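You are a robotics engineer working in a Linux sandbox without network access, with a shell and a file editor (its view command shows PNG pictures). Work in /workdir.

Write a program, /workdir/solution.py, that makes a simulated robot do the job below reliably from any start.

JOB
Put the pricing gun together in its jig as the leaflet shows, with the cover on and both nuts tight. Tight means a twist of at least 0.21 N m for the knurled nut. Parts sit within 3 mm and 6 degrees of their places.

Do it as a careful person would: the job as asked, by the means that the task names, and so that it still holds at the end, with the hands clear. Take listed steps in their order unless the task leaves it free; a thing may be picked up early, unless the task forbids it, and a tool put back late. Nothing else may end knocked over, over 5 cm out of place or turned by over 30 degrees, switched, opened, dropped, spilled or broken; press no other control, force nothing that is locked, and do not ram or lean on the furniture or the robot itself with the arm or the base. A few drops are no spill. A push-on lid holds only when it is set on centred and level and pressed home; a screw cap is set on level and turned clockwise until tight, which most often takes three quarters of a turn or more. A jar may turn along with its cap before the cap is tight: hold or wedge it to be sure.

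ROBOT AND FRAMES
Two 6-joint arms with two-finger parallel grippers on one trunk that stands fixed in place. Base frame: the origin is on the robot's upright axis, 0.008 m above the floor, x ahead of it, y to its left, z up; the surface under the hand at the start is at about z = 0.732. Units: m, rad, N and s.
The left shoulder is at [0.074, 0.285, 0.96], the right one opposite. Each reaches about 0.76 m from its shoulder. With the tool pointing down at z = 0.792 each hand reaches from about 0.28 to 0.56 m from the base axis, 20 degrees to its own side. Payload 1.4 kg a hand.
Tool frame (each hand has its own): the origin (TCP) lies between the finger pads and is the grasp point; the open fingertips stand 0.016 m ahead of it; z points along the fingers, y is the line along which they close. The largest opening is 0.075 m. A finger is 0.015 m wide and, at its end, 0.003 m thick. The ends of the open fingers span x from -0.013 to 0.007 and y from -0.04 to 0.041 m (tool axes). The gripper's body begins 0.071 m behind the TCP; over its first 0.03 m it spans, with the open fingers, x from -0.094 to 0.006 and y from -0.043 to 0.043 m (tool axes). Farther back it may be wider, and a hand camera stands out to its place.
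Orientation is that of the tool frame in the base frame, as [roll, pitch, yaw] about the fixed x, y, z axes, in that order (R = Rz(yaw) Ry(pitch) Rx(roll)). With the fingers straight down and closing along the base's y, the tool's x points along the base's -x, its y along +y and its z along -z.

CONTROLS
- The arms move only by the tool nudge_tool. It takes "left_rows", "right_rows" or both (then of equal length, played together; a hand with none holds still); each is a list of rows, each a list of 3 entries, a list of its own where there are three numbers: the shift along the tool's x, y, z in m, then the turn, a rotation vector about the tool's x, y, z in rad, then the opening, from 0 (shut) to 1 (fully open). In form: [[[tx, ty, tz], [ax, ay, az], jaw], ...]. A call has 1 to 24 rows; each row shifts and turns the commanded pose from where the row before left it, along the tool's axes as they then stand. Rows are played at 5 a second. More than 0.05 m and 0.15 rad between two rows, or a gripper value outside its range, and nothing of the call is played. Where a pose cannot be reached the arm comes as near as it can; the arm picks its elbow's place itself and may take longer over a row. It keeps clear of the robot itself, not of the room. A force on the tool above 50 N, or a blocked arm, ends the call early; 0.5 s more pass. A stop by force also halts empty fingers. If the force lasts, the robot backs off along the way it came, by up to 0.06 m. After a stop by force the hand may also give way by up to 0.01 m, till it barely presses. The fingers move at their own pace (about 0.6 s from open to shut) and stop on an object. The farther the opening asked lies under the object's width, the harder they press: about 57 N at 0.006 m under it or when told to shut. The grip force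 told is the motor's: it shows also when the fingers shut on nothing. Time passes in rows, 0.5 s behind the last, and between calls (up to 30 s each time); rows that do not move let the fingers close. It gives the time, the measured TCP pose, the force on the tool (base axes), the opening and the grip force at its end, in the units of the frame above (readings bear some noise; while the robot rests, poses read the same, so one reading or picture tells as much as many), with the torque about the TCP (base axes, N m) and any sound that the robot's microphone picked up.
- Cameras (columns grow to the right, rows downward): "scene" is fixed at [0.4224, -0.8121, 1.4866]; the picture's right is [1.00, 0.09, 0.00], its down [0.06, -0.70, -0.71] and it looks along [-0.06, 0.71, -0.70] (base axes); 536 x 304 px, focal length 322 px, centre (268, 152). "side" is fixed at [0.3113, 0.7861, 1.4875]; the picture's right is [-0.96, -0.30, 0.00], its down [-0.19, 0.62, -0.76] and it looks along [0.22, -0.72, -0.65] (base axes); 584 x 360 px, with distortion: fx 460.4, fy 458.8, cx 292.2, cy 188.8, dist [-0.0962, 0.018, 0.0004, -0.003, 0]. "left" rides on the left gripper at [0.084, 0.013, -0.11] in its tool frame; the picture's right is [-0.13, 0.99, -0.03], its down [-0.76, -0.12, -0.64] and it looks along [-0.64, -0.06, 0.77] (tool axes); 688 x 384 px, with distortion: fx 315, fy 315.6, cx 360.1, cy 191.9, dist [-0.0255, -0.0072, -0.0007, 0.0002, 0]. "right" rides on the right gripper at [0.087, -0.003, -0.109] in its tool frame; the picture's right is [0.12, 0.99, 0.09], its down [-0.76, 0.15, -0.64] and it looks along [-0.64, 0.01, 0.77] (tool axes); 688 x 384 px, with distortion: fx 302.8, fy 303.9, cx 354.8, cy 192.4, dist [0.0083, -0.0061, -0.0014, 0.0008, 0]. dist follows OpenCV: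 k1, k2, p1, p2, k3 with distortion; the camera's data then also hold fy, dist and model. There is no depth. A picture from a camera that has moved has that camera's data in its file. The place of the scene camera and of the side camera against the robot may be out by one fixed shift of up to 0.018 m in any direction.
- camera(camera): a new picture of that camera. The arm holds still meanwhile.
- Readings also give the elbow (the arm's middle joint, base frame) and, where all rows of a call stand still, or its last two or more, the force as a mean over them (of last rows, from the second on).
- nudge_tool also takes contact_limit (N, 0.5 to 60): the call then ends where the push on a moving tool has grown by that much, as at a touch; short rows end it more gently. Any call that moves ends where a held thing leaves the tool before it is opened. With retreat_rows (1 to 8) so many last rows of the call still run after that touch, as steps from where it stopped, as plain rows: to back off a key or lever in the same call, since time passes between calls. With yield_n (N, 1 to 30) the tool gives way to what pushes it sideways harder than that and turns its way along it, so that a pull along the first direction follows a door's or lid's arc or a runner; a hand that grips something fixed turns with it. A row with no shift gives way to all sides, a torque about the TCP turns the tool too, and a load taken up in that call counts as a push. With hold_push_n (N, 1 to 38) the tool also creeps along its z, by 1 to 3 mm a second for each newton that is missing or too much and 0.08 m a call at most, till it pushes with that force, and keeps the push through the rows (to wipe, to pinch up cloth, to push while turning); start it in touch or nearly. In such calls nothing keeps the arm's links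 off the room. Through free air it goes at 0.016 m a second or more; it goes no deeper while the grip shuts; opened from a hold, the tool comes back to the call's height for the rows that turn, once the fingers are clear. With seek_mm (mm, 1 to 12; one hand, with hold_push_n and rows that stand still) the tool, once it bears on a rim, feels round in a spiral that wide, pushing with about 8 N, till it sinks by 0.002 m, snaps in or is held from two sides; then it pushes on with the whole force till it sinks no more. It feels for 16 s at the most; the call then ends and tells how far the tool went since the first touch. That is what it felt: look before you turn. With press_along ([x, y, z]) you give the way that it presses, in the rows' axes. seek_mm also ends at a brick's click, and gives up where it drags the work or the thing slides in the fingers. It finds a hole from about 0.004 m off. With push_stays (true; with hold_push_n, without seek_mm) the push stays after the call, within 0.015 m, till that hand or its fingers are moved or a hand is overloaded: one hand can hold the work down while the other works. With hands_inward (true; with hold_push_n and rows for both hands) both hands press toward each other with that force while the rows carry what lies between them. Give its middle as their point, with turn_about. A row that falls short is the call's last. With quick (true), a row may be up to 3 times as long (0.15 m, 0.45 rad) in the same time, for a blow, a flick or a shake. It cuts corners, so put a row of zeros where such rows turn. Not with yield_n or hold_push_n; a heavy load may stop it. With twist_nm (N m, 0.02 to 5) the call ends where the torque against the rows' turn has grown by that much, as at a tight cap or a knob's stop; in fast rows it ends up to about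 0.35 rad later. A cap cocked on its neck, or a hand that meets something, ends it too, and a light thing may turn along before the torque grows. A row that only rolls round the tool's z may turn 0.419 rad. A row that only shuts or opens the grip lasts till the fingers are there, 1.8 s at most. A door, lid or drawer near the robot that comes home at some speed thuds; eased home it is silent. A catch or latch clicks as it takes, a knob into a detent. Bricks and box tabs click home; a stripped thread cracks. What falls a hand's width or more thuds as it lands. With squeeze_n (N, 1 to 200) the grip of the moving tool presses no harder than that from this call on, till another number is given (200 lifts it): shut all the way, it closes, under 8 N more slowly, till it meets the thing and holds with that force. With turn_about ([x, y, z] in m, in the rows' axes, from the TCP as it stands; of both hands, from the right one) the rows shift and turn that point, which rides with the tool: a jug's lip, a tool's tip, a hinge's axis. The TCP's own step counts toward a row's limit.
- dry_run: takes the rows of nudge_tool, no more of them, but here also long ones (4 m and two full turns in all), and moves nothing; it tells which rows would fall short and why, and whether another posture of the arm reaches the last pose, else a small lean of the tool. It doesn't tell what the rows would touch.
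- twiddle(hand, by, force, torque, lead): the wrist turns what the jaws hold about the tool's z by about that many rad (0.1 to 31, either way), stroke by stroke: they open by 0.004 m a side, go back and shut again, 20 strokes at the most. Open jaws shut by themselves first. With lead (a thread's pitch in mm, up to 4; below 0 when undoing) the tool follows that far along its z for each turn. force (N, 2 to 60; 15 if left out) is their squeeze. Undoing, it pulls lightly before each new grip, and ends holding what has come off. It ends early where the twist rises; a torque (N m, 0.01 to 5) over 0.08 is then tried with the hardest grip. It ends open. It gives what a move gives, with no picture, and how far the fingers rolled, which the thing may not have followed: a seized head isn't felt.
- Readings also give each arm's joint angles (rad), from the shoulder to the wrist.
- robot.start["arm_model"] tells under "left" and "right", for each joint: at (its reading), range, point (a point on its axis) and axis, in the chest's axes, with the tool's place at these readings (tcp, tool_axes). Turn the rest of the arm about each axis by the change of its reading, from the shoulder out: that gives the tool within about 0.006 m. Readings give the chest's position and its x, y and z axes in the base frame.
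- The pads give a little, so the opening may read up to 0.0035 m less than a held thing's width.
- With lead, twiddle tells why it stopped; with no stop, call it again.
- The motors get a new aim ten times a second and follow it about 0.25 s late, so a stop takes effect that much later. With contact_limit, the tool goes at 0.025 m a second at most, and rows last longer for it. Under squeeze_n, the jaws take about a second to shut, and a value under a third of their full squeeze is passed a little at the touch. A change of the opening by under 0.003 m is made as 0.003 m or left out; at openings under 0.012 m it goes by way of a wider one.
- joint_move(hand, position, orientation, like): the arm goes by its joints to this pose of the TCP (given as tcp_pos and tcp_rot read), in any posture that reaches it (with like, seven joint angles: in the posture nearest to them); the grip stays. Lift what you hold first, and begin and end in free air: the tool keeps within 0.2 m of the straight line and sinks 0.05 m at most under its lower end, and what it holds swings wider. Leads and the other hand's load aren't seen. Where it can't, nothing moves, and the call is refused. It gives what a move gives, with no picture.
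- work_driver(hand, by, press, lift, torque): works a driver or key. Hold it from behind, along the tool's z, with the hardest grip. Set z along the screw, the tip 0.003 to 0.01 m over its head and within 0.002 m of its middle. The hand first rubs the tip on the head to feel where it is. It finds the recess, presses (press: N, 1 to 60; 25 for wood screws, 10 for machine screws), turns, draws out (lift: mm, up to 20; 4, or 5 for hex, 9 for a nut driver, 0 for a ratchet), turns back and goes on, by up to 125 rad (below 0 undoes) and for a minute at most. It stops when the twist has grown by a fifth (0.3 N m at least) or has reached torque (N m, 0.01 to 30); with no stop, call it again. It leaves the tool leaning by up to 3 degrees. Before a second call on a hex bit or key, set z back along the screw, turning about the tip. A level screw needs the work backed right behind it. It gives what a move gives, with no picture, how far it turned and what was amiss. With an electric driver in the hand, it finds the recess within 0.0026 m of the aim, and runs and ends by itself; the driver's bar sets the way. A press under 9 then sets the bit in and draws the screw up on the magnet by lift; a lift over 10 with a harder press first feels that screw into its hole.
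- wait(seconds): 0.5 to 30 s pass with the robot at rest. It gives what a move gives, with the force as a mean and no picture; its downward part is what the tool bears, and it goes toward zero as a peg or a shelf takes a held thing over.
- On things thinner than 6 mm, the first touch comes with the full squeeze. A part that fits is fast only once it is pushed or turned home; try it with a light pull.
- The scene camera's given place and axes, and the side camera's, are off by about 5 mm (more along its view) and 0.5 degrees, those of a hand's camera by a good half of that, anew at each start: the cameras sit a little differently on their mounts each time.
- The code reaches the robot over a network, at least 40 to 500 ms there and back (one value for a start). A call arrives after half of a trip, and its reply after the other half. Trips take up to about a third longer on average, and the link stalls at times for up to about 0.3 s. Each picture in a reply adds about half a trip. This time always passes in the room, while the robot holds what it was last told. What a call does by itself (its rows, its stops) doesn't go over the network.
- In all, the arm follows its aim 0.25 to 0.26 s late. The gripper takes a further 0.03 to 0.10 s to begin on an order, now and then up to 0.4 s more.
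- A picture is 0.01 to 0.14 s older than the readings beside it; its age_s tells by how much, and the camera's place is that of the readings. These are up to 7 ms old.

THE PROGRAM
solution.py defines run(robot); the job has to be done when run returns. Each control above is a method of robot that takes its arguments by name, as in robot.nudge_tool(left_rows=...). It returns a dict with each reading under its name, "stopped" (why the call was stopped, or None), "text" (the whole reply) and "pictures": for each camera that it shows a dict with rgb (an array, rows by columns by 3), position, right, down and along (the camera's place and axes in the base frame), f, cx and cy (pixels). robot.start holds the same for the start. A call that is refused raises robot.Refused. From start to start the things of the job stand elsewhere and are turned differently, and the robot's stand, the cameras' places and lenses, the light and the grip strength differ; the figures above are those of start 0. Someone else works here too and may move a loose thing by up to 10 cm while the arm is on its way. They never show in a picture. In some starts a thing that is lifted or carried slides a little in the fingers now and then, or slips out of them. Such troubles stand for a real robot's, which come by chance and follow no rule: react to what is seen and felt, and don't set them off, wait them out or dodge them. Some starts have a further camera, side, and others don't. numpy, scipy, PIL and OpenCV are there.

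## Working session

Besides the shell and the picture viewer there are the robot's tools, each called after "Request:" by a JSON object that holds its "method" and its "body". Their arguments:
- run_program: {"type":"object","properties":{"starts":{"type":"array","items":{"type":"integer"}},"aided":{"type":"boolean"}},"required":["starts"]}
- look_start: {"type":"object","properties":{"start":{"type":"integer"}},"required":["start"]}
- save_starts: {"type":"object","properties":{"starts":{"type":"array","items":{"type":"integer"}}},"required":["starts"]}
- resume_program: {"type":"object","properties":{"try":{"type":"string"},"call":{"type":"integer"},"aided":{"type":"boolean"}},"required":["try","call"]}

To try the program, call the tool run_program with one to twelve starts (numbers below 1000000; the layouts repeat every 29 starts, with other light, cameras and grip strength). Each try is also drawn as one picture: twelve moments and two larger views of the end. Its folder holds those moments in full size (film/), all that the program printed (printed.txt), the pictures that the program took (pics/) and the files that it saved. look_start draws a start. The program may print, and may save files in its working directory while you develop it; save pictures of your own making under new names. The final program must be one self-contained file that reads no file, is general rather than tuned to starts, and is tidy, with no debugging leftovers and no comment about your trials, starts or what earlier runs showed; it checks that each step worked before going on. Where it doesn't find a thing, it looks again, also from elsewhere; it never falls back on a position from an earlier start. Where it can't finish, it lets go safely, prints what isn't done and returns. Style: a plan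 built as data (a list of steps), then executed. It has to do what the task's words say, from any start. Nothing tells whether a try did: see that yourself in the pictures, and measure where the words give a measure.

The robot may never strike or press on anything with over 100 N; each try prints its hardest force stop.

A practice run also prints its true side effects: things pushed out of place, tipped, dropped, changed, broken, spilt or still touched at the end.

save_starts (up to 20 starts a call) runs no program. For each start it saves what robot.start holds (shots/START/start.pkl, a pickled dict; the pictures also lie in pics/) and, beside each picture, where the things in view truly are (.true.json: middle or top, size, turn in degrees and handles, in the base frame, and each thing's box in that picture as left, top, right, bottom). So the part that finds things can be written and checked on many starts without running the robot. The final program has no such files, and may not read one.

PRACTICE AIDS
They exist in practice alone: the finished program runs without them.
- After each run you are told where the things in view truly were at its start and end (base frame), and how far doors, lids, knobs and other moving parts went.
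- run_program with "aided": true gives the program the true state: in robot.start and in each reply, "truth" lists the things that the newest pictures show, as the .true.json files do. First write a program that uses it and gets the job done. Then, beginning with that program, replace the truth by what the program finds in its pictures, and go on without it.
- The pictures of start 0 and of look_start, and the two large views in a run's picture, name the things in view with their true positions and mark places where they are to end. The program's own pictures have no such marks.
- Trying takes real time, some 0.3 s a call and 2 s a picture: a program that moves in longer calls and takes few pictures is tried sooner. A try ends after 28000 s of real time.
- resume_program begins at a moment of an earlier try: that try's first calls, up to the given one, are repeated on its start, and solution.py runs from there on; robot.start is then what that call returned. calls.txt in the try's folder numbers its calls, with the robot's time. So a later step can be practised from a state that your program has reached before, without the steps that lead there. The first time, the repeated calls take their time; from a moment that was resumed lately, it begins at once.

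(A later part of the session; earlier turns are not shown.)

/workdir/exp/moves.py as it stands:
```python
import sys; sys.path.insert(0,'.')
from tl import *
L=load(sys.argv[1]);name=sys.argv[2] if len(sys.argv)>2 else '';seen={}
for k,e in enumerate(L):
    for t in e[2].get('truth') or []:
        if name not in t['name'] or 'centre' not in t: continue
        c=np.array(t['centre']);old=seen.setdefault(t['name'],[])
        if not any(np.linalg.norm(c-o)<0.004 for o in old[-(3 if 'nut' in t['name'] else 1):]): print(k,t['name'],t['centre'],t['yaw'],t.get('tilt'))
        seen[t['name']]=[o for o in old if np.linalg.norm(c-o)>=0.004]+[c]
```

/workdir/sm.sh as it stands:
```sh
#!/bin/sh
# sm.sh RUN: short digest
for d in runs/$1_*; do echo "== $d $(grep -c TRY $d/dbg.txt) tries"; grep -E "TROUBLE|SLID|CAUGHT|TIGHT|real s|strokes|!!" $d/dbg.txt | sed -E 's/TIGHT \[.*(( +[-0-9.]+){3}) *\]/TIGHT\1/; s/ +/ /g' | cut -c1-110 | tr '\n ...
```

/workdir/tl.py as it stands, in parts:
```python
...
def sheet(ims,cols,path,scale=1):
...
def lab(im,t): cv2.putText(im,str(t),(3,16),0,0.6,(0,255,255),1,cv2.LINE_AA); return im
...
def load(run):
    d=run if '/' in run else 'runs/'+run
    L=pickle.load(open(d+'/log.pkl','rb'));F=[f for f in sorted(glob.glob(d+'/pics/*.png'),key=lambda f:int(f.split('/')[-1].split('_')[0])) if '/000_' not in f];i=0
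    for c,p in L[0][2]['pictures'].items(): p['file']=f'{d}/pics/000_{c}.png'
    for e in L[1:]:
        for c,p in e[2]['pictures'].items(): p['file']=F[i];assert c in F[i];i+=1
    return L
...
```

```bash
cd /workdir; ./sm.sh 020 | cut -c1-900
```

```text
== runs/020_start65 9 tries
121 TROUBLE the trigger lies otherwise than it seemed|145 TROUBLE the cover is not where it was|178 strokes left 210.0 10.0|251 TIGHT 0.25 0.25 0.4|269 strokes right 160.0 15.0|337 TIGHT 0.32 0.23 0.41|340 real s 1245.98 cpu 31.44|
== runs/020_start66 9 tries
210 strokes left 210.0 10.0|243 TIGHT 0.14 0.29 0.32|265 strokes right 130.0 20.0|308 TIGHT 0.15 0.37 0.39|311 real s 1022.33 cpu 33.77|
== runs/020_start67 10 tries
189 strokes left 220.0 -0.0|228 TIGHT 0.19 0.29 0.42|248 strokes left 160.0 20.0|300 TIGHT 0.26 0.3 0.46|303 real s 1067.04 cpu 37.14|
== runs/020_start68 9 tries
189 strokes left 160.0 20.0|224 TIGHT [0.1 0.39 0.49]|242 strokes right 170.0 5.0|275 TIGHT [0.1 0.22 0.4 ]|278 real s 824.22 cpu 31.88|
== runs/020_start69 9 tries
28 TROUBLE the nut is not where it was|204 TROUBLE the nut is not on its seat|246 TROUBLE the nut is nowhere to be seen|288 TROUBLE the nut is nowhere to be seen|330 TROUBLE the nut is nowhere to be seen|386 strokes left 200.0 5.0|416 TIGHT [0.1 0.44]|421 TROUBLE the nut is not where it was|458 TROUBLE the nut is nowhere to be seen|495 TROUBLE the nut is nowhere to be seen|532 TROUBLE the nut is nowhere to be seen|569 TROUBLE the nut is nowhere to be seen|633 TROUBLE the nut is nowhere to be seen|670 TROUBLE the nut is nowhere to be seen|707 TROUBLE the nut is nowhere to be seen|744 TROUBLE the nut is nowhere to be seen|781 TROUBLE the nut is nowhere to be seen|782 real s 1606.94 cpu 199.91|
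== runs/020_start70 10 tries
125 TROUBLE the guide roller is not where it was|220 strokes left 160.0 20.0|288 TIGHT 0.06 0.38 0.38|306 strokes right 160.0 10.0|380 TIGHT 0.2 0.29 0.39|383 real s 1328.36 cpu 38.14|
== runs/020_start71 9 tries
177 strokes left 210.0 10.0|247 TIGHT 0.03 0.34 0.4|265 strokes right 170.0 5.0|344 TIGHT 0.2 0.3 0.36|347 real s 1204.78 cpu 34.59|
== runs/020_start72 9 tries
47 TROUBLE the ink roller is not where it was|178 !! ['stopped in row 6 (right hand): the held thing left the tool; the commanded pose is now the measured o|178 TROUBLE the cover slipped out of the fingers|232 strokes left 170.0 20.0|316 TIGHT 0.09 0.26 0.33|334 strokes right 160.0 5.0|412 TIGHT 0.1 0.38 0.28|415 real s 1283.57 cpu 35.96|
== runs/020_start73 17 tries
261 TROUBLE the cover does not go on|274 TROUBLE the cover lies otherwise than it seemed|288 TROUBLE the fingers did not close on the cover|336 strokes left 210.0 15.0|456 TIGHT 0.19 0.27 0.31|474 strokes right 130.0 20.0|574 TIGHT 0.14 0.21 0.37|577 real s 2151.9 cpu 44.98|
== runs/020_start74 9 tries
90 !! ["right hand out of reach, approached as far as the arm can: row 1 (row 1: the arm would meet the robot'|91 !! ["right hand out of reach, approached as far as the arm can: row 1 (row 1: the arm would meet the robot'|92 !! ["right hand out of reach, approached as far as the arm can: row 1 (row 1: the arm would meet the robot'|93 !! ["right hand out of reach, approached as far as the arm can: row 1 (row 1: the arm would meet the robot'|94 !! ["right hand out of reach, approached as far as the arm can: row 1 (row 1: the arm would meet the robot'|95 !! ["right hand out of reach, approached as far as the arm can: row 1 (row 1: the arm would meet the robot'|96 !! ["right hand out of reach, approached as far as the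 arm can: row 1 (row 1: the arm would meet the robot'|97 !! ["right hand out of reach, approached as far as the arm can: row 1 (row 1: the arm would meet the robot'|98 !! ["righ
```

```bash
cd /workdir && export OMP_NUM_THREADS=1; awk '($1>=26 && $1<=30) || ($1>=186 && $1<=220) || ($1>=330 && $1<=386)|| ($1>=416 && $1<=423)' runs/020_start69/dbg.txt | grep -E "nut|hover|at grip|shut|hold" | cut -c1-130; python exp/moves.py 020_start69 nut; grep '!!' runs/020_start74/dbg.txt | cut -c1-260 | awk 'NR==1||NR>8' | head -8; grep -E "plan|TROUBLE" runs/020_start74/dbg.txt
```

```text
26 find nut [0.91, 0.0] (array([527.6 , -60.4 , 749.42]), 0, 0)
26 find nut [0.87, 0.32, 0.3] (array([654.11, -97.82, 740.11]), 0, 0)
26 STEP lay the nuts ready 42.3
26 plan nut right 14.87 0.43 True
28  sight nut 0.07 [ 4.01 25.45  6.12 37.63  9.59  2.98] True
28 find nut [0.71, 0.64, 0.19] (array([439.8 , -22.96, 747.7 ]), 0, 0)
28 TROUBLE the nut is not where it was
28 plan nut left 10.06 0.66 False
28 plan nut right 34.9 13.4 False
187  sight nut 0.83 [-1.02 -0.37 -0.29 -0.14 -0.25  0.  ] True
188  at grip [ 0.66 -0.22 -0.81] [-0.3  0.4  3.1]
189  shut 23.5 24.2
190   hold 0.68 0.59 [-0.1  -0.32  0.74 -0.02  0.89 -0.  ]
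192   hold 0.81 0.58 [-0.32 -0.08  0.24  0.    0.61 -0.  ]
192  hover [  0.11  -0.19 -17.04] [-0.05 -1.9   0.01] True
194   hold 0.82 0.59 [-0.45  0.04  0.46 -0.    0.55  0.  ]
194  hover [-0.35 -0.28  1.32] [-0.22  0.11  0.05] True
196   hold 0.73 0.59 [-0.28 -0.01  0.27  0.03  0.53 -0.  ]
196  TRY nut miss [-1.48  0.39  4.32] lag [ 2.39 -1.    7.61] [-2.1  0.1  1.8]
196   over nut 0.71 48.85 [ 0.04  0.1   1.09 -0.31 -0.07 -0.  ] True
198   over nut 0.14 15.63 [ 0.18 -0.07  2.32 -0.07  0.07  0.  ] True
200   over nut 0.14 14.22 [  0.13  -0.18 -10.78   0.11   0.05  -0.  ] True
202   over nut 0.07 7.15 [-0.03  0.08  5.82  0.01 -0.01  0.  ] True
204   over nut 0.1 10.65 [ -0.04  -0.25 -10.54   0.16  -0.01   0.  ] True
204 TROUBLE the nut is not on its seat
217 find nut [0.27, 0.21, 0.19] (array([218.8 , 535.43, 738.15]), 0, 0)
220 find nut [0.23, 0.16, 0.16] (array([521.64,  75.36, 750.22]), 2, 15)
330 find nut [0.24, 0.16, 0.16] (array([811.12, 171.08, 743.98]), -3, 33)
330 TROUBLE the nut is nowhere to be seen
343 find nut [0.36, 0.32, 0.32] (array([217.34, 536.87, 737.41]), 0, 0)
346 find nut [0.15, 0.14, 0.11] (array([781.07, 372.11, 737.83]), 0, 0)
348 find nut [0.25, 0.16, 0.0] (array([458.05, 115.81, 753.4 ]), 4, 36)
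351 find nut [0.34, 0.31, 0.3] (array([ 512.77, -610.22,  739.29]), 0, 0)
353 find nut [0.27, 0.24, 0.2] (array([ 598.72, -573.8 ,  737.77]), 0, 0)
355 find nut [0.55, 0.35, 0.34] (array([218.55, 105.14, 744.57]), 6, 37)
355 plan nut right 39.9 4.16 True
357  sight nut 0.72 [ 0.37 -2.46 -3.48 -0.   -0.04 -0.  ] True
359  sight nut 0.64 [ 0.41  2.97  0.03 -0.21  0.07 -0.  ] True
360  at grip [-0.61  0.51 -0.84] [ 8.5  1.3 -1.4]
361  shut 23.1 24.27
362   hold 0.73 0.56 [-1.29 -0.08  0.48 -0.03  0.04  0.03]
364   hold 0.67 0.56 [-1.95 -0.59  2.61  0.11 -0.39 -0.05]
364  hover [ -4.76  -0.49 -56.98] [ 0.01 -0.21 -0.01] True
366   hold 0.67 0.57 [-0.4  -0.25  0.48  0.02  0.1   0.01]
366  hover [0.01 3.78 0.71] [ 0.22 -0.67 -0.19] True
368 plan nut left 5.0 0.22 False
371  sight nut 0.84 [ 2.93 -4.67  0.88 -0.04  0.14  0.  ] True
373  sight nut 0.8 [-0.45  1.15 -0.69  0.04 -0.14 -0.  ] True
374  at grip [ 0.7  -0.97 -0.7 ] [ 1.9 -2.8  1.4]
375  shut 23.6 24.25
376   hold 0.83 0.58 [-0.59 -0.27  0.58 -0.    1.66 -0.01]
378   hold 0.93 0.6 [-0.31 -0.17  0.34 -0.07  0.27  0.02]
378  hover [ -0.41   1.13 -18.88] [-0.   -1.72  0.01] True
380   hold 0.69 0.57 [-0.58 -0.19  0.64 -0.06  0.11  0.  ]
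380  hover [0.15 0.94 3.04] [-0.11 -0.01  0.01] True
382   hold 0.87 0.57 [-0.57 -0.09  0.65 -0.03  0.01  0.  ]
382  hover [-0.02 -0.18  0.33] [-0.06  0.02  0.01] True
384   hold 0.62 0.56 [-0.5  -0.36  0.54 -0.06  0.17 -0.  ]
384  TRY nut miss [-1.03  0.6   4.05] lag [ 1.75 -1.83  8.64] [-3.8  1.2  1.5]
384   over nut 0.67 44.7 [ 0.2  -0.03  1.2  -0.06  0.26 -0.  ] True
386   over nut 0.84 88.61 [-0.03  0.2  -2.5  -0.43  0.17  0.01] True
418   over nut 0.74 78.0 [-0.79 -1.05 -0.03  0.09 -0.88  0.  ] True
418 STEP screw on the nut at the handle 731.7
418 plan nut left 31.41 9.91 True
421  sight nut 0.17 [ 3.87  0.43 -4.14 36.46 -4.3  -0.01] False
421 find nut [0.19, 0.16, 0.08] (array([449.24,  69.46, 752.7 ]), 6, 25)
421 TROUBLE the nut is not where it was
0 knurled nut [0.649, -0.114, 0.75] 134.0 0
0 knurled nut [0.525, -0.072, 0.759] 18.0 0
27 knurled nut [0.438, -0.032, 0.759] 19.0 0
191 knurled nut [0.521, 0.151, 0.822] 39.0 1
193 knurled nut [0.522, 0.151, 0.805] 39.0 1
195 knurled nut [0.523, 0.15, 0.796] 39.0 2
197 knurled nut [0.563, 0.123, 0.79] 143.0 180
363 knurled nut [0.368, 0.018, 0.821] 164.0 0
365 knurled nut [0.364, 0.016, 0.763] 164.0 0
367 knurled nut [0.363, 0.02, 0.759] 164.0 0
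377 knurled nut [0.522, 0.15, 0.824] -167.0 0
379 knurled nut [0.521, 0.15, 0.803] -167.0 2
383 knurled nut [0.523, 0.151, 0.797] -167.0 2
90   !! ["right hand out of reach, approached as far as the arm can: row 1 (row 1: the arm would meet the robot's body; short by 0.008 m and 0.0 rad)"]
98   !! ["right hand out of reach, approached as far as the arm can: row 1 (row 1: the arm would meet the robot's body; short by 0.011 m and 0.0 rad)"]
124   !! ["right hand out of reach, approached as far as the arm can: row 2 (row 2: the arm would meet the robot's body; short by 0.01 m and 0.0 rad)"]
125   !! ["right hand out of reach, approached as far as the arm can: row 1 (row 1: the arm would meet the robot's body; short by 0.012 m and 0.017 rad)"]
126   !! ["right hand out of reach, approached as far as the arm can: row 1 (row 1: the arm would meet the robot's body; short by 0.012 m and 0.017 rad)"]
127   !! ["right hand out of reach, approached as far as the arm can: row 1 (row 1: the arm would meet the robot's body; short by 0.012 m and 0.017 rad)"]
128   !! ["right hand out of reach, approached as far as the arm can: row 1 (row 1: the arm would meet the robot's body; short by 0.011 m and 0.017 rad)"]
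129   !! ["right hand out of reach, approached as far as the arm can: row 1 (row 1: the arm would meet the robot's body; short by 0.011 m and 0.017 rad)"]
39 plan nut right 14.88 2.51 False
39 plan nut right 2.65 0.01 True
53 plan nut right 5.0 0.08 False
53 plan print head left 23.59 1.83 True
67 plan print head left 5.0 0.46 False
84 plan ink roller right 20.07 3.83 False
99 TROUBLE the fingers did not close on the ink roller
99 plan ink roller left -4.86 3.99 False
118 plan feed wheel right 14.99 1.59 False
133 TROUBLE the fingers did not close on the feed wheel
133 plan feed wheel right -5.26 3.28 False
153 plan label roll right 15.07 1.73 False
170 plan guide roller right 25.04 4.8 False
187 plan trigger left -0.37 1.71 False
207 plan cover left 5.03 1.16 False
215 TROUBLE the cover slipped out of the fingers
228 plan cover left 35.03 12.81 False
248 plan nut right 14.88 2.63 False
328 plan nut right 5.0 0.08 False
```

```bash
cd /workdir && export OMP_NUM_THREADS=1; python - <<'E'
from tl import *
L=load('020_start69')
for k in (195,197,383,385):
    o=L[k][2];print(k,o['time'],o['left_tcp_pos'],o['left_opening'],o.get('stopped'),[l for l in o['text'].split('\n') if not l.startswith(('time','left_','right_','chest'))],[(np.round(np.array(r[0])*1e3).tolist(),round(r[2]*75,1)) for r in L[k][1]['left_rows']])
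ims=[]
for run,ks in (('020_start69',(194,196,198,200)),('020_start72',(175,177,185,187)),('020_start74',(211,214,220,230))):
    L=load(run)
    for i in ks:
        while L[i][0]!='camera': i+=1
        for p in L[i][2]['pictures'].values(): ims.append(lab(cv2.resize((255*(cv2.imread(p['file'])/255)**0.7).astype(np.uint8),None,fx=.7,fy=.7),i))
sheet(ims,4,'v/a.png')
E
python exp/moves.py 020_start72 cover; python exp/moves.py 020_start74 cover | head -8; awk '($1>=168 && $1<=179)' runs/020_start72/dbg.txt | cut -c1-230;  awk '($1>=207 && $1<=216)' runs/020_start74/dbg.txt | cut -c1-230
```

```text
195 310.8 [0.5251, 0.1424, 0.8116] 0.0235 None ["left joints allow a turn about the tool's z of: [2.094, -2.094]"] [([-1.0, 0.0, -2.0], 0.0), ([6.0, -1.0, 10.0], 0.0), ([1.0, -0.0, 4.0], 0.0), ([1.0, -0.0, 4.0], 0.0), ([1.0, -0.0, 4.0], 0.0)]
197 313.4 [0.5214, 0.144, 0.8364] 0.0405 None ["left joints allow a turn about the tool's z of: [2.094, -2.094]"] [([0.0, 0.0, 0.0], 40.2), ([0.0, 0.0, 0.0], 40.2), ([-3.0, 1.0, -12.0], 40.2), ([-3.0, 1.0, -12.0], 40.2), ([-3.0, 1.0, -12.0], 40.2)]
383 644.4 [0.5261, 0.1454, 0.8103] 0.0236 None ["left joints allow a turn about the tool's z of: [2.094, -2.094]"] [([1.0, -1.0, 2.0], 0.0), ([4.0, -0.0, 10.0], 0.0), ([1.0, -0.0, 5.0], 0.0), ([1.0, -0.0, 5.0], 0.0)]
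385 647.0 [0.5239, 0.1472, 0.8364] 0.0406 None ["left joints allow a turn about the tool's z of: [2.094, -2.094]"] [([0.0, 0.0, 0.0], 40.2), ([0.0, 0.0, 0.0], 40.2), ([-2.0, 1.0, -13.0], 40.2), ([-2.0, 1.0, -13.0], 40.2), ([-2.0, 1.0, -13.0], 40.2)]
0 pricing gun cover [0.358, 0.226, 0.768] 91.0 0
163 pricing gun cover [0.358, 0.155, 0.836] -132.0 1
164 pricing gun cover [0.356, 0.146, 0.835] -125.0 1
166 pricing gun cover [0.355, 0.142, 0.771] -126.0 1
178 pricing gun cover [0.351, 0.138, 0.768] -125.0 0
200 pricing gun cover [0.484, -0.024, 0.832] -97.0 0
204 pricing gun cover [0.483, -0.024, 0.794] -96.0 1
210 pricing gun cover [0.484, -0.024, 0.781] -97.0 0
0 pricing gun cover [0.293, 0.192, 0.75] -96.0 0
215 pricing gun cover [0.297, 0.182, 0.75] -93.0 0
237 pricing gun cover [0.417, 0.04, 0.815] -96.0 0
241 pricing gun cover [0.414, 0.038, 0.776] -96.0 1
245 pricing gun cover [0.415, 0.037, 0.763] -96.0 0
169 plan cover right 10.0 0.96 False
172  sight cover 0.91 [-0.45 -2.87 -0.65  0.02 -0.02  0.72] True
174  sight cover 0.91 [ 0.13  0.07  0.07 -0.03 -0.01  0.02] True
175  at grip [ 0.43 -0.01  0.1 ] [-0.7  0.1  2.2]
176  shut 35.8 36.43
177   hold 0.83 0.25 [-0.9   0.14 -0.18 -0.01 -0.37  0.33]
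178   !! ['stopped in row 6 (right hand): the held thing left the tool; the commanded pose is now the measured one']
178 TROUBLE the cover slipped out of the fingers
207   over trigger 0.96 171.0 [-0.12  0.05 -0.4   0.14  0.05 -0.2 ] True
207 STEP put the cover on 341.3
207 plan cover left 5.03 1.16 False
209  sight cover 1.0 [-1.54  0.21 -1.98 -0.08  0.01 -0.04] True
211  sight cover 1.0 [-0.04 -0.13  0.17 -0.01  0.    0.03] True
212  at grip [ 0.27  0.22 -1.6 ] [ 0.6 -0.5  2.6]
213  shut 35.4 35.98
214   hold 1.0 0.4 [ 0.13 -0.27 -0.18  0.02 -0.1  -0.21]
215   !! ['stopped in row 7 (left hand): the held thing left the tool; the commanded pose is now the measured one']
215 TROUBLE the cover slipped out of the fingers
```

View /workdir/v/a.png

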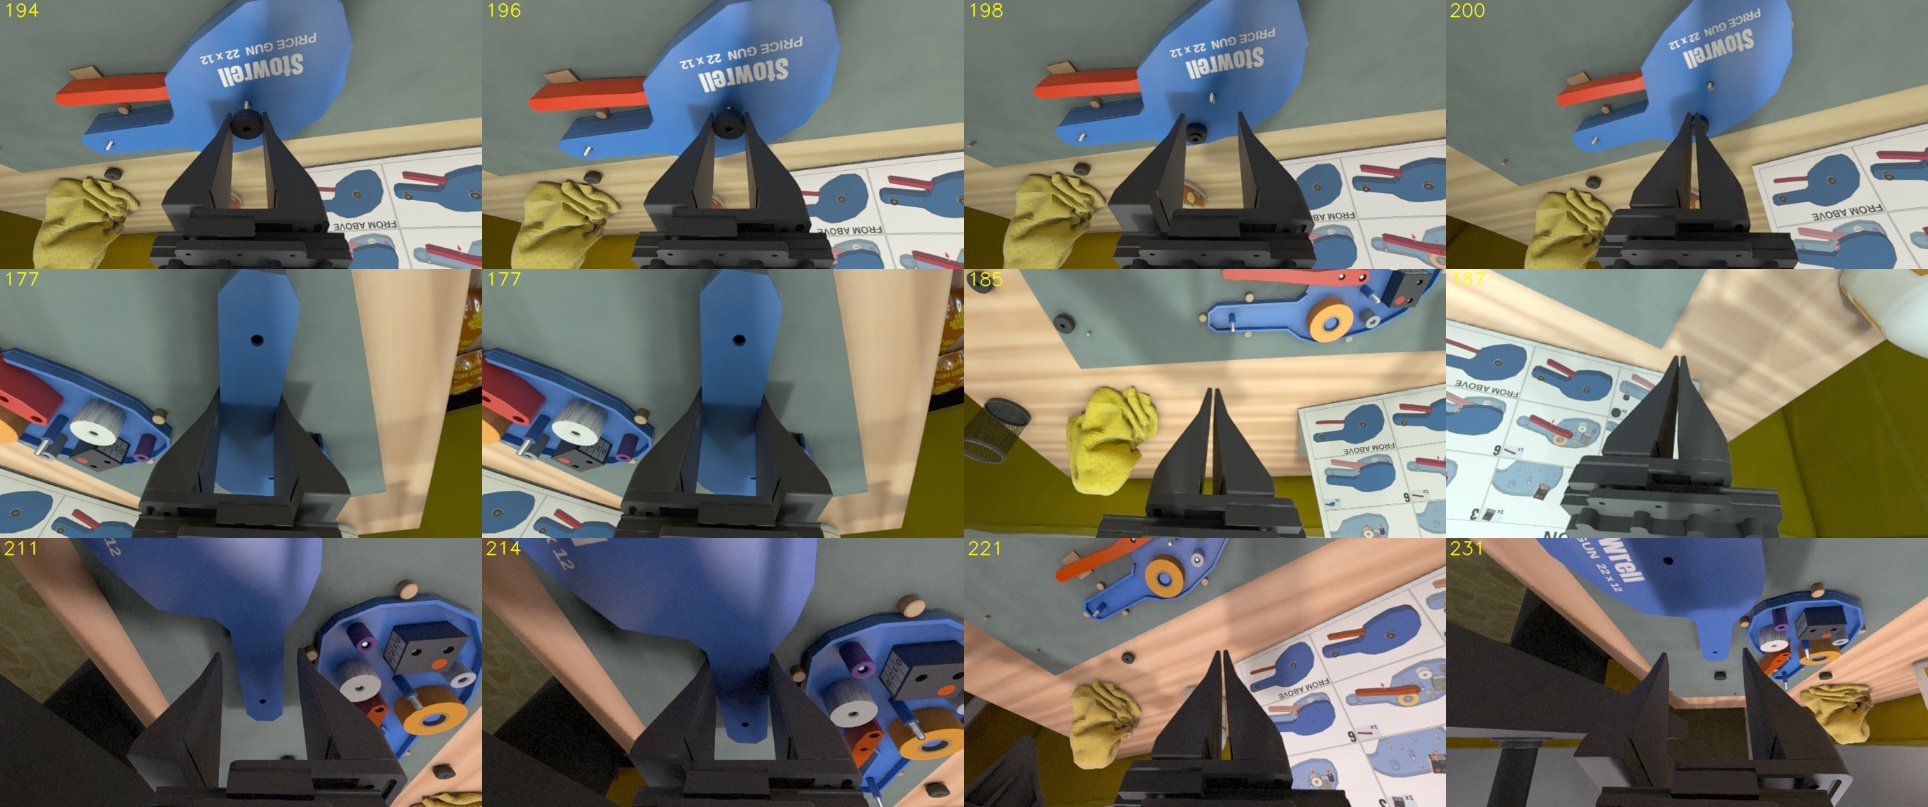

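```bash
cd /workdir && wc -l src/*.py && cat build.sh && cat src/a_math.py src/b_arm.py
```

```text
   88 src/a_math.py
  230 src/b_arm.py
  352 src/c_vision.py
   84 src/d_parts.py
  240 src/e_world.py
  184 src/e_x_find.py
  126 src/f_plan.py
  442 src/g_skills.py
   46 src/h_main.py
 1792 total
#!/bin/sh
# build.sh dev [extra files] | build.sh final
cd /workdir
if [ "$1" = dev ]; then shift; cat src/*.py "$@" exp/dev.py > solution.py; else cat src/*.py | grep -v '# DEV$' > solution.py; fi
python -m py_compile solution.py && (python -m pyflakes solution.py 2>/dev/null; wc -l solution.py)
from itertools import cycle, islice

import cv2
import numpy as np
from scipy import ndimage
from scipy.spatial.transform import Rotation

MM = 1e-3
DEG = np.pi / 180
UP = np.array([0.0, 0.0, 1.0])
SIDES = {"left": 1, "right": -1}


# ---------------------------------------------------------------- poses

def turn(vector):
    return cv2.Rodrigues(np.array(vector, float))[0]


def turn_vector(rotation):
    skew = (rotation - rotation.T)[[2, 0, 1], [1, 2, 0]] / 2
    sine, cosine = np.linalg.norm(skew), (np.trace(rotation) - 1) / 2
    if cosine < -0.99:
        return Rotation.from_matrix(rotation).as_rotvec()
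    return skew * (np.arctan2(sine, cosine) / sine if sine > 1e-12 else 1.0)


def pose(position=(0, 0, 0), rotation=None):
    result = np.eye(4)
    result[:3, 3] = position
    if rotation is not None:
        result[:3, :3] = rotation
    return result


def inverse(frame):
    return pose(-frame[:3, :3].T @ frame[:3, 3], frame[:3, :3].T)


def apply(frame, points):
    return np.asarray(points, float) @ frame[:3, :3].T + frame[:3, 3]


def shifted(frame, shift):
    return pose(frame[:3, 3] + shift, frame[:3, :3])


def stepped(frame, step):
    """The frame after a shift and a turn along its own axes."""
    return frame @ pose(step[:3], turn(step[3:]))


def step_between(start, end):
    relative = inverse(start) @ end
    return np.r_[relative[:3, 3], turn_vector(relative[:3, :3])]


def distance(first, second):
    return np.linalg.norm((first - second)[:3, 3])


def wrap(angle):
    return (angle + np.pi) % (2 * np.pi) - np.pi


def yaw_of(frame):
    return np.arctan2(frame[1, 0] - frame[0, 1], frame[0, 0] + frame[1, 1])


def lean_of(frame):
    return np.arccos(np.clip(frame[2, 2], -1, 1))


def unit(vectors):
    return vectors / np.maximum(np.linalg.norm(vectors, axis=-1, keepdims=True), 1e-12)


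def cross2(a, b):
    return a[..., 0] * b[..., 1] - a[..., 1] * b[..., 0]


def best_of(scored):
    return max(scored, key=lambda each: each[0])


def spread(*sigmas):
    return np.diag(np.square(sigmas))


# ---------------------------------------------------------------- arms

ARM_BASES = {"left": np.array([0.06, 0.3, 0.96]), "right": np.array([0.06, -0.3, 0.96])}
LINKS = np.array([[0, 0, 0], [0.02, 0, 0], [0, 0, 0.264], [0.245, 0, 0.06], [0.074, 0, 0], [0, 0, 0]])
AXES = np.array([[0, 0, 1], [0, 1, 0], [0, 1, 0], [0, 1, 0], [0, 0, -1], [1, 0, 0]], float)
FLANGE_TO_TOOL = pose([0.1663, 0, -0.044], [[0, 0, 1], [0, 1, 0], [-1, 0, 0]])
JOINT_RANGES = np.array([[-2.0, 2.0], [-1.53, 2.05], [-1.33, 1.48], [-1.53, 1.53], [-1.53, 1.53], [-2.05, 2.05]])
JOINT_LAG = np.array([0.0023, 0.0064, 0.003, 0.0024, 0.003, 0.0034])
JOINT_PLAY = 0.2 * DEG
FULL_OPENING = 0.075
PAD = np.array([-0.002, 0, 0.012])
ROWS_PER_CALL = 24


class Trouble(Exception):
    """A step did not work out."""


def pointing(heading, tilt):
    """Tool axes for fingers that point down and lean by tilt toward the heading."""
    heading, tilt = np.broadcast_arrays(heading, tilt)
    ahead = np.stack([np.cos(heading), np.sin(heading), np.zeros(heading.shape)], -1)
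    along = np.sin(tilt)[..., None] * ahead - np.cos(tilt)[..., None] * UP
    closing = np.cross(UP, ahead)
    return np.stack([np.cross(closing, along), closing, along], -1)


def heading_of(tool):
    return np.arctan2(-tool[0, 1], tool[1, 1])


def chain(hand, joints):
    """The tool's pose, and a point on each joint's axis with that axis."""
    frame, points, axes = pose(ARM_BASES[hand]), [], []
    for link, axis, angle in zip(LINKS, AXES, joints):
        frame = frame @ pose(link, turn(axis * angle))
        points.append(frame[:3, 3])
        axes.append(frame[:3, :3] @ axis)
    return frame @ FLANGE_TO_TOOL, np.array(points), np.array(axes)


def solve(hand, tools):
    """Joint angles for any number of tool poses; a pose that is too far off gets an almost straight elbow."""
    flange = tools @ inverse(FLANGE_TO_TOOL)
    x, y, z = np.moveaxis(flange[..., :3, 3] - ARM_BASES[hand], -1, 0)
    swing = np.arctan2(y, x)
    cosine, sine = np.cos(swing)[..., None], np.sin(swing)[..., None]
    outward = cosine * flange[..., 0, :3] + sine * flange[..., 1, :3]
    sideways = cosine * flange[..., 1, :3] - sine * flange[..., 0, :3]
    pitch = np.arctan2(-flange[..., 2, 0], outward[..., 0])
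    out = np.hypot(x, y) - LINKS[1, 0] - LINKS[4, 0] * np.cos(pitch)
    up = z + LINKS[4, 0] * np.sin(pitch)
    upper, fore = np.linalg.norm(LINKS[2:4], axis=1)
    bend = np.arccos(np.clip((out ** 2 + up ** 2 - upper ** 2 - fore ** 2) / (2 * upper * fore), -1, 0.99))
    shoulder = np.arctan2(out, up) - np.arctan2(fore * np.sin(bend), upper + fore * np.cos(bend))
    elbow = bend - np.arctan2(LINKS[3, 0], LINKS[3, 2])
    return np.stack([swing, shoulder, elbow, pitch - shoulder - elbow, -np.arcsin(sideways[..., 0].clip(-1, 1)),
                     np.arctan2(-sideways[..., 2], sideways[..., 1])], -1)


def leeway(joints, stretched=0.15):
    """How far the joints are from the ends of their ranges, and the elbow from being stretched."""
    room = np.minimum(joints - JOINT_RANGES[:, 0], JOINT_RANGES[:, 1] - joints) - 0.05
    room[..., 2] = np.minimum((joints[..., 2] - JOINT_RANGES[2, 0] - stretched) / 2, JOINT_RANGES[2, 1] - joints[..., 2] - 0.05)
    return room.min(-1)


class Arm:
    """One arm. Its readings are off by the errors, which the cameras find: six angles and a shift."""

    def __init__(self, hand, reply):
        self.hand = hand
        self.errors = np.zeros(9)
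        self.read(reply)
        self.command, self.jaw = self.reading, self.opening
        self.mount = inverse(self.reading) @ Picture(reply["pictures"][hand]).frame
        self.held = self.hold = self.transfer = None

    def read(self, reply):
        value = {key: np.array(reply[f"{self.hand}_{key}"], float)
                 for key in ("tcp_pos", "tcp_rot", "opening", "contact_force", "torque")}
        self.reading = pose(value["tcp_pos"], Rotation.from_euler("xyz", value["tcp_rot"]).as_matrix())
        self.joints = solve(self.hand, self.reading)
        self.opening, self.force, self.torque = float(value["opening"]), value["contact_force"], value["torque"]

    def tool_at(self, joints):
        return shifted(chain(self.hand, joints + self.errors[:6])[0], self.errors[6:])

    def joints_for(self, tools):
        return solve(self.hand, pose(-self.errors[6:]) @ tools) - self.errors[:6]

    @property
    def tool(self):
        return self.tool_at(self.joints)

    @property
    def aim(self):
        """Where the tool would be if it followed its command exactly."""
        return self.tool_at(solve(self.hand, self.command))

    @property
    def slack(self):
        """How far friction has the joints trail their command."""
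        return (solve(self.hand, self.command) - self.joints).clip(-JOINT_LAG, JOINT_LAG)

    def eased(self, way):
        """The way with each joint led by as much as its friction will hold it back."""
        slack, led = self.slack, []
        for before, joints in zip([self.joints] + way, way):
            slack = (slack + (joints - before) * JOINT_LAG / 0.001).clip(-JOINT_LAG, JOINT_LAG)
            led.append(joints + slack)
        return led

    def line(self, start, goal, pace=0.03):
        """Joint angles along a straight line, a row apart."""
        step = step_between(start, goal)
        count = int(max(np.linalg.norm(step[:3]) / pace, np.linalg.norm(step[3:]) / 0.13)) + 1
        return [self.joints_for(stepped(start, step * (i + 1) / count)) for i in range(count)]

    def sweep(self, start, goal):
        """Joint angles along a way that stays within reach and changes its height evenly."""
        first, last = self.joints_for(start), self.joints_for(goal)
        count = int(max(np.linalg.norm((goal - start)[:3, 3]) / 0.035, np.abs(last - first).max() / 0.13)) + 1
        way = []
        for share in np.arange(1, count + 1) / count:
            joints = first + share * (last - first)
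            x, y, z = self.tool_at(joints)[:3, 3]
            lever = np.hypot(*([x, y] - ARM_BASES[self.hand][:2]))
            joints[1] += (z - start[2, 3] - share * (goal - start)[2, 3]) / lever
            way.append(joints)
        return way

    def rows(self, way, stretch):
        """Rows for a list of joint angles, among which a plain number is a new opening and None a pause."""
        rows, here, jaw = [], self.command, self.jaw
        for entry in way:
            jaw = entry if isinstance(entry, float) else jaw
            start, whole = here, step_between(here, chain(self.hand, entry)[0] if np.ndim(entry) else here)
            count = int(max(np.linalg.norm(whole[:3]) / 0.048, np.linalg.norm(whole[3:]) / 0.145) / stretch) + 1
            for i in range(count):
                step = step_between(here, stepped(start, whole * (i + 1) / count)).round(4)
                rows.append([step[:3].tolist(), step[3:].tolist(), float(np.clip(jaw / FULL_OPENING, 0, 1))])
                here = stepped(here, step)
        return rows

    def follow(self, rows, stopped):
        """Keeps track of the command, which a stop sets back to the reading."""
        for shift, rotation, jaw in rows:
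            self.command, self.jaw = stepped(self.command, shift + rotation), jaw * FULL_OPENING
        if stopped:
            self.command = self.reading

    def check_load(self):
        if self.held and self.opening < self.transfer.width - 0.006:
            thing, self.held = self.held, None
            thing.lose(self.tool)
            raise Trouble(f"the {thing.kind.name} slipped out of the fingers")


class Rig:
    """Both arms and the calls that move them."""

    def __init__(self, robot):
        self.robot = robot
        self.arms = [Arm(hand, robot.start) for hand in SIDES]

    def other(self, arm):
        return self.arms[arm is self.arms[0]]

    def play(self, ways, quick=False):
        """Plays a way for each arm given; False if it was stopped or fell short."""
        rows = {arm: arm.rows(way, 3 if quick else 1) for arm, way in ways.items() if way}
        length = max(map(len, rows.values()), default=0)
        for own in rows.values():
            own += [[[0, 0, 0], [0, 0, 0], own[-1][2]]] * (length - len(own))
        for first in range(0, length, ROWS_PER_CALL):
            batch = {arm: own[first:first + ROWS_PER_CALL] for arm, own in rows.items()}
            reply = self.robot.nudge_tool(**{f"{arm.hand}_rows": own for arm, own in batch.items()}, quick=quick)
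            stopped = bool(reply.get("stopped")) or "out of reach" in reply["text"]
            for arm in self.arms:
                arm.read(reply)
                arm.follow(batch.get(arm, ()), stopped and arm in batch)
            for arm in self.arms:
                arm.check_load()
            if stopped:
                return False
        return True

    def nudge(self, arm, *goals, pace=0.012):
        """Short straight moves that begin in free air, where the tool's lag also shows if the command has strayed."""
        resting = chain(arm.hand, arm.joints + arm.slack)[0]
        arm.command = stepped(arm.command, 0.15 * step_between(arm.command, resting))
        legs = (arm.line(start, goal, pace) for start, goal in zip((arm.tool,) + goals, goals))
        return self.play({arm: arm.eased(sum(legs, []))})

    def settle(self, arm, goal, within):
        """Nudges till the tool is near the goal, asking a little less each time; False if something holds it up."""
        for count in range(8):
            if distance(goal, arm.tool) < within + 0.0005 * count:
                return True
            if arm.tool[2, 3] - arm.aim[2, 3] > 0.011:
                break
            self.nudge(arm, goal)
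        return False


def gripper_pieces(opening):
    """Convex pieces of the fingers and the gripper's body, in the tool's frame."""
    tip = [(6.7, -0.4, 15.7), (6.7, 2.5, 15.7), (-6.6, -0.4, 14.5), (-6.6, 2.5, 13.5)]
    middle = [(6.7, 0, -11.5), (6.7, 7.4, -11.5), (-27.7, 0.5, -11.5), (-27.7, 5, -11.5)]
    root = [(6.7, 23, -49), (6.7, 23, -66), (6.7, 0, -66), (-55, 1, -40), (-55, 15, -49), (-55, 0, -66)]
    body = [(x, y, z) for x, near in ((7, -56), (-94, -46)) for y in (-50, 50) for z in (near, -100)]
    fingers = [(np.array(piece) * MM + [0, opening / 2, 0]) * [1, side, 1]
               for side in (-1, 1) for piece in (tip + middle, middle + root)]
    return fingers + [np.array(body) * MM]


def open_fingers(hand):
    """The edges of the fully open fingers that their own camera sees."""
    shape = Shape(1.5)
    for side in (-1, 1):
        has_rack = (side == 1) == (hand == "left")
        end = -63.78 if has_rack else -55.67
        paths = [[(-43.33, 1.29, -30), (-6.62, -0.38, 13.48), (6.72, -0.38, 15.7), (6.72, 2.44, 15.7),
                  (6.72, 7.36, -11.49), (6.72, 22.99, -48.99), (6.72, 22.99, end), (-3.28, 22.99, end)]]
        paths += [[(6.72, -14, -56.79), (6.72, -30, -56.79)]] * has_rack
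        for corners in paths:
            shape.path((np.array(corners) + [0, 37.55, 0]) * [1, side, 1])
    return shape
```

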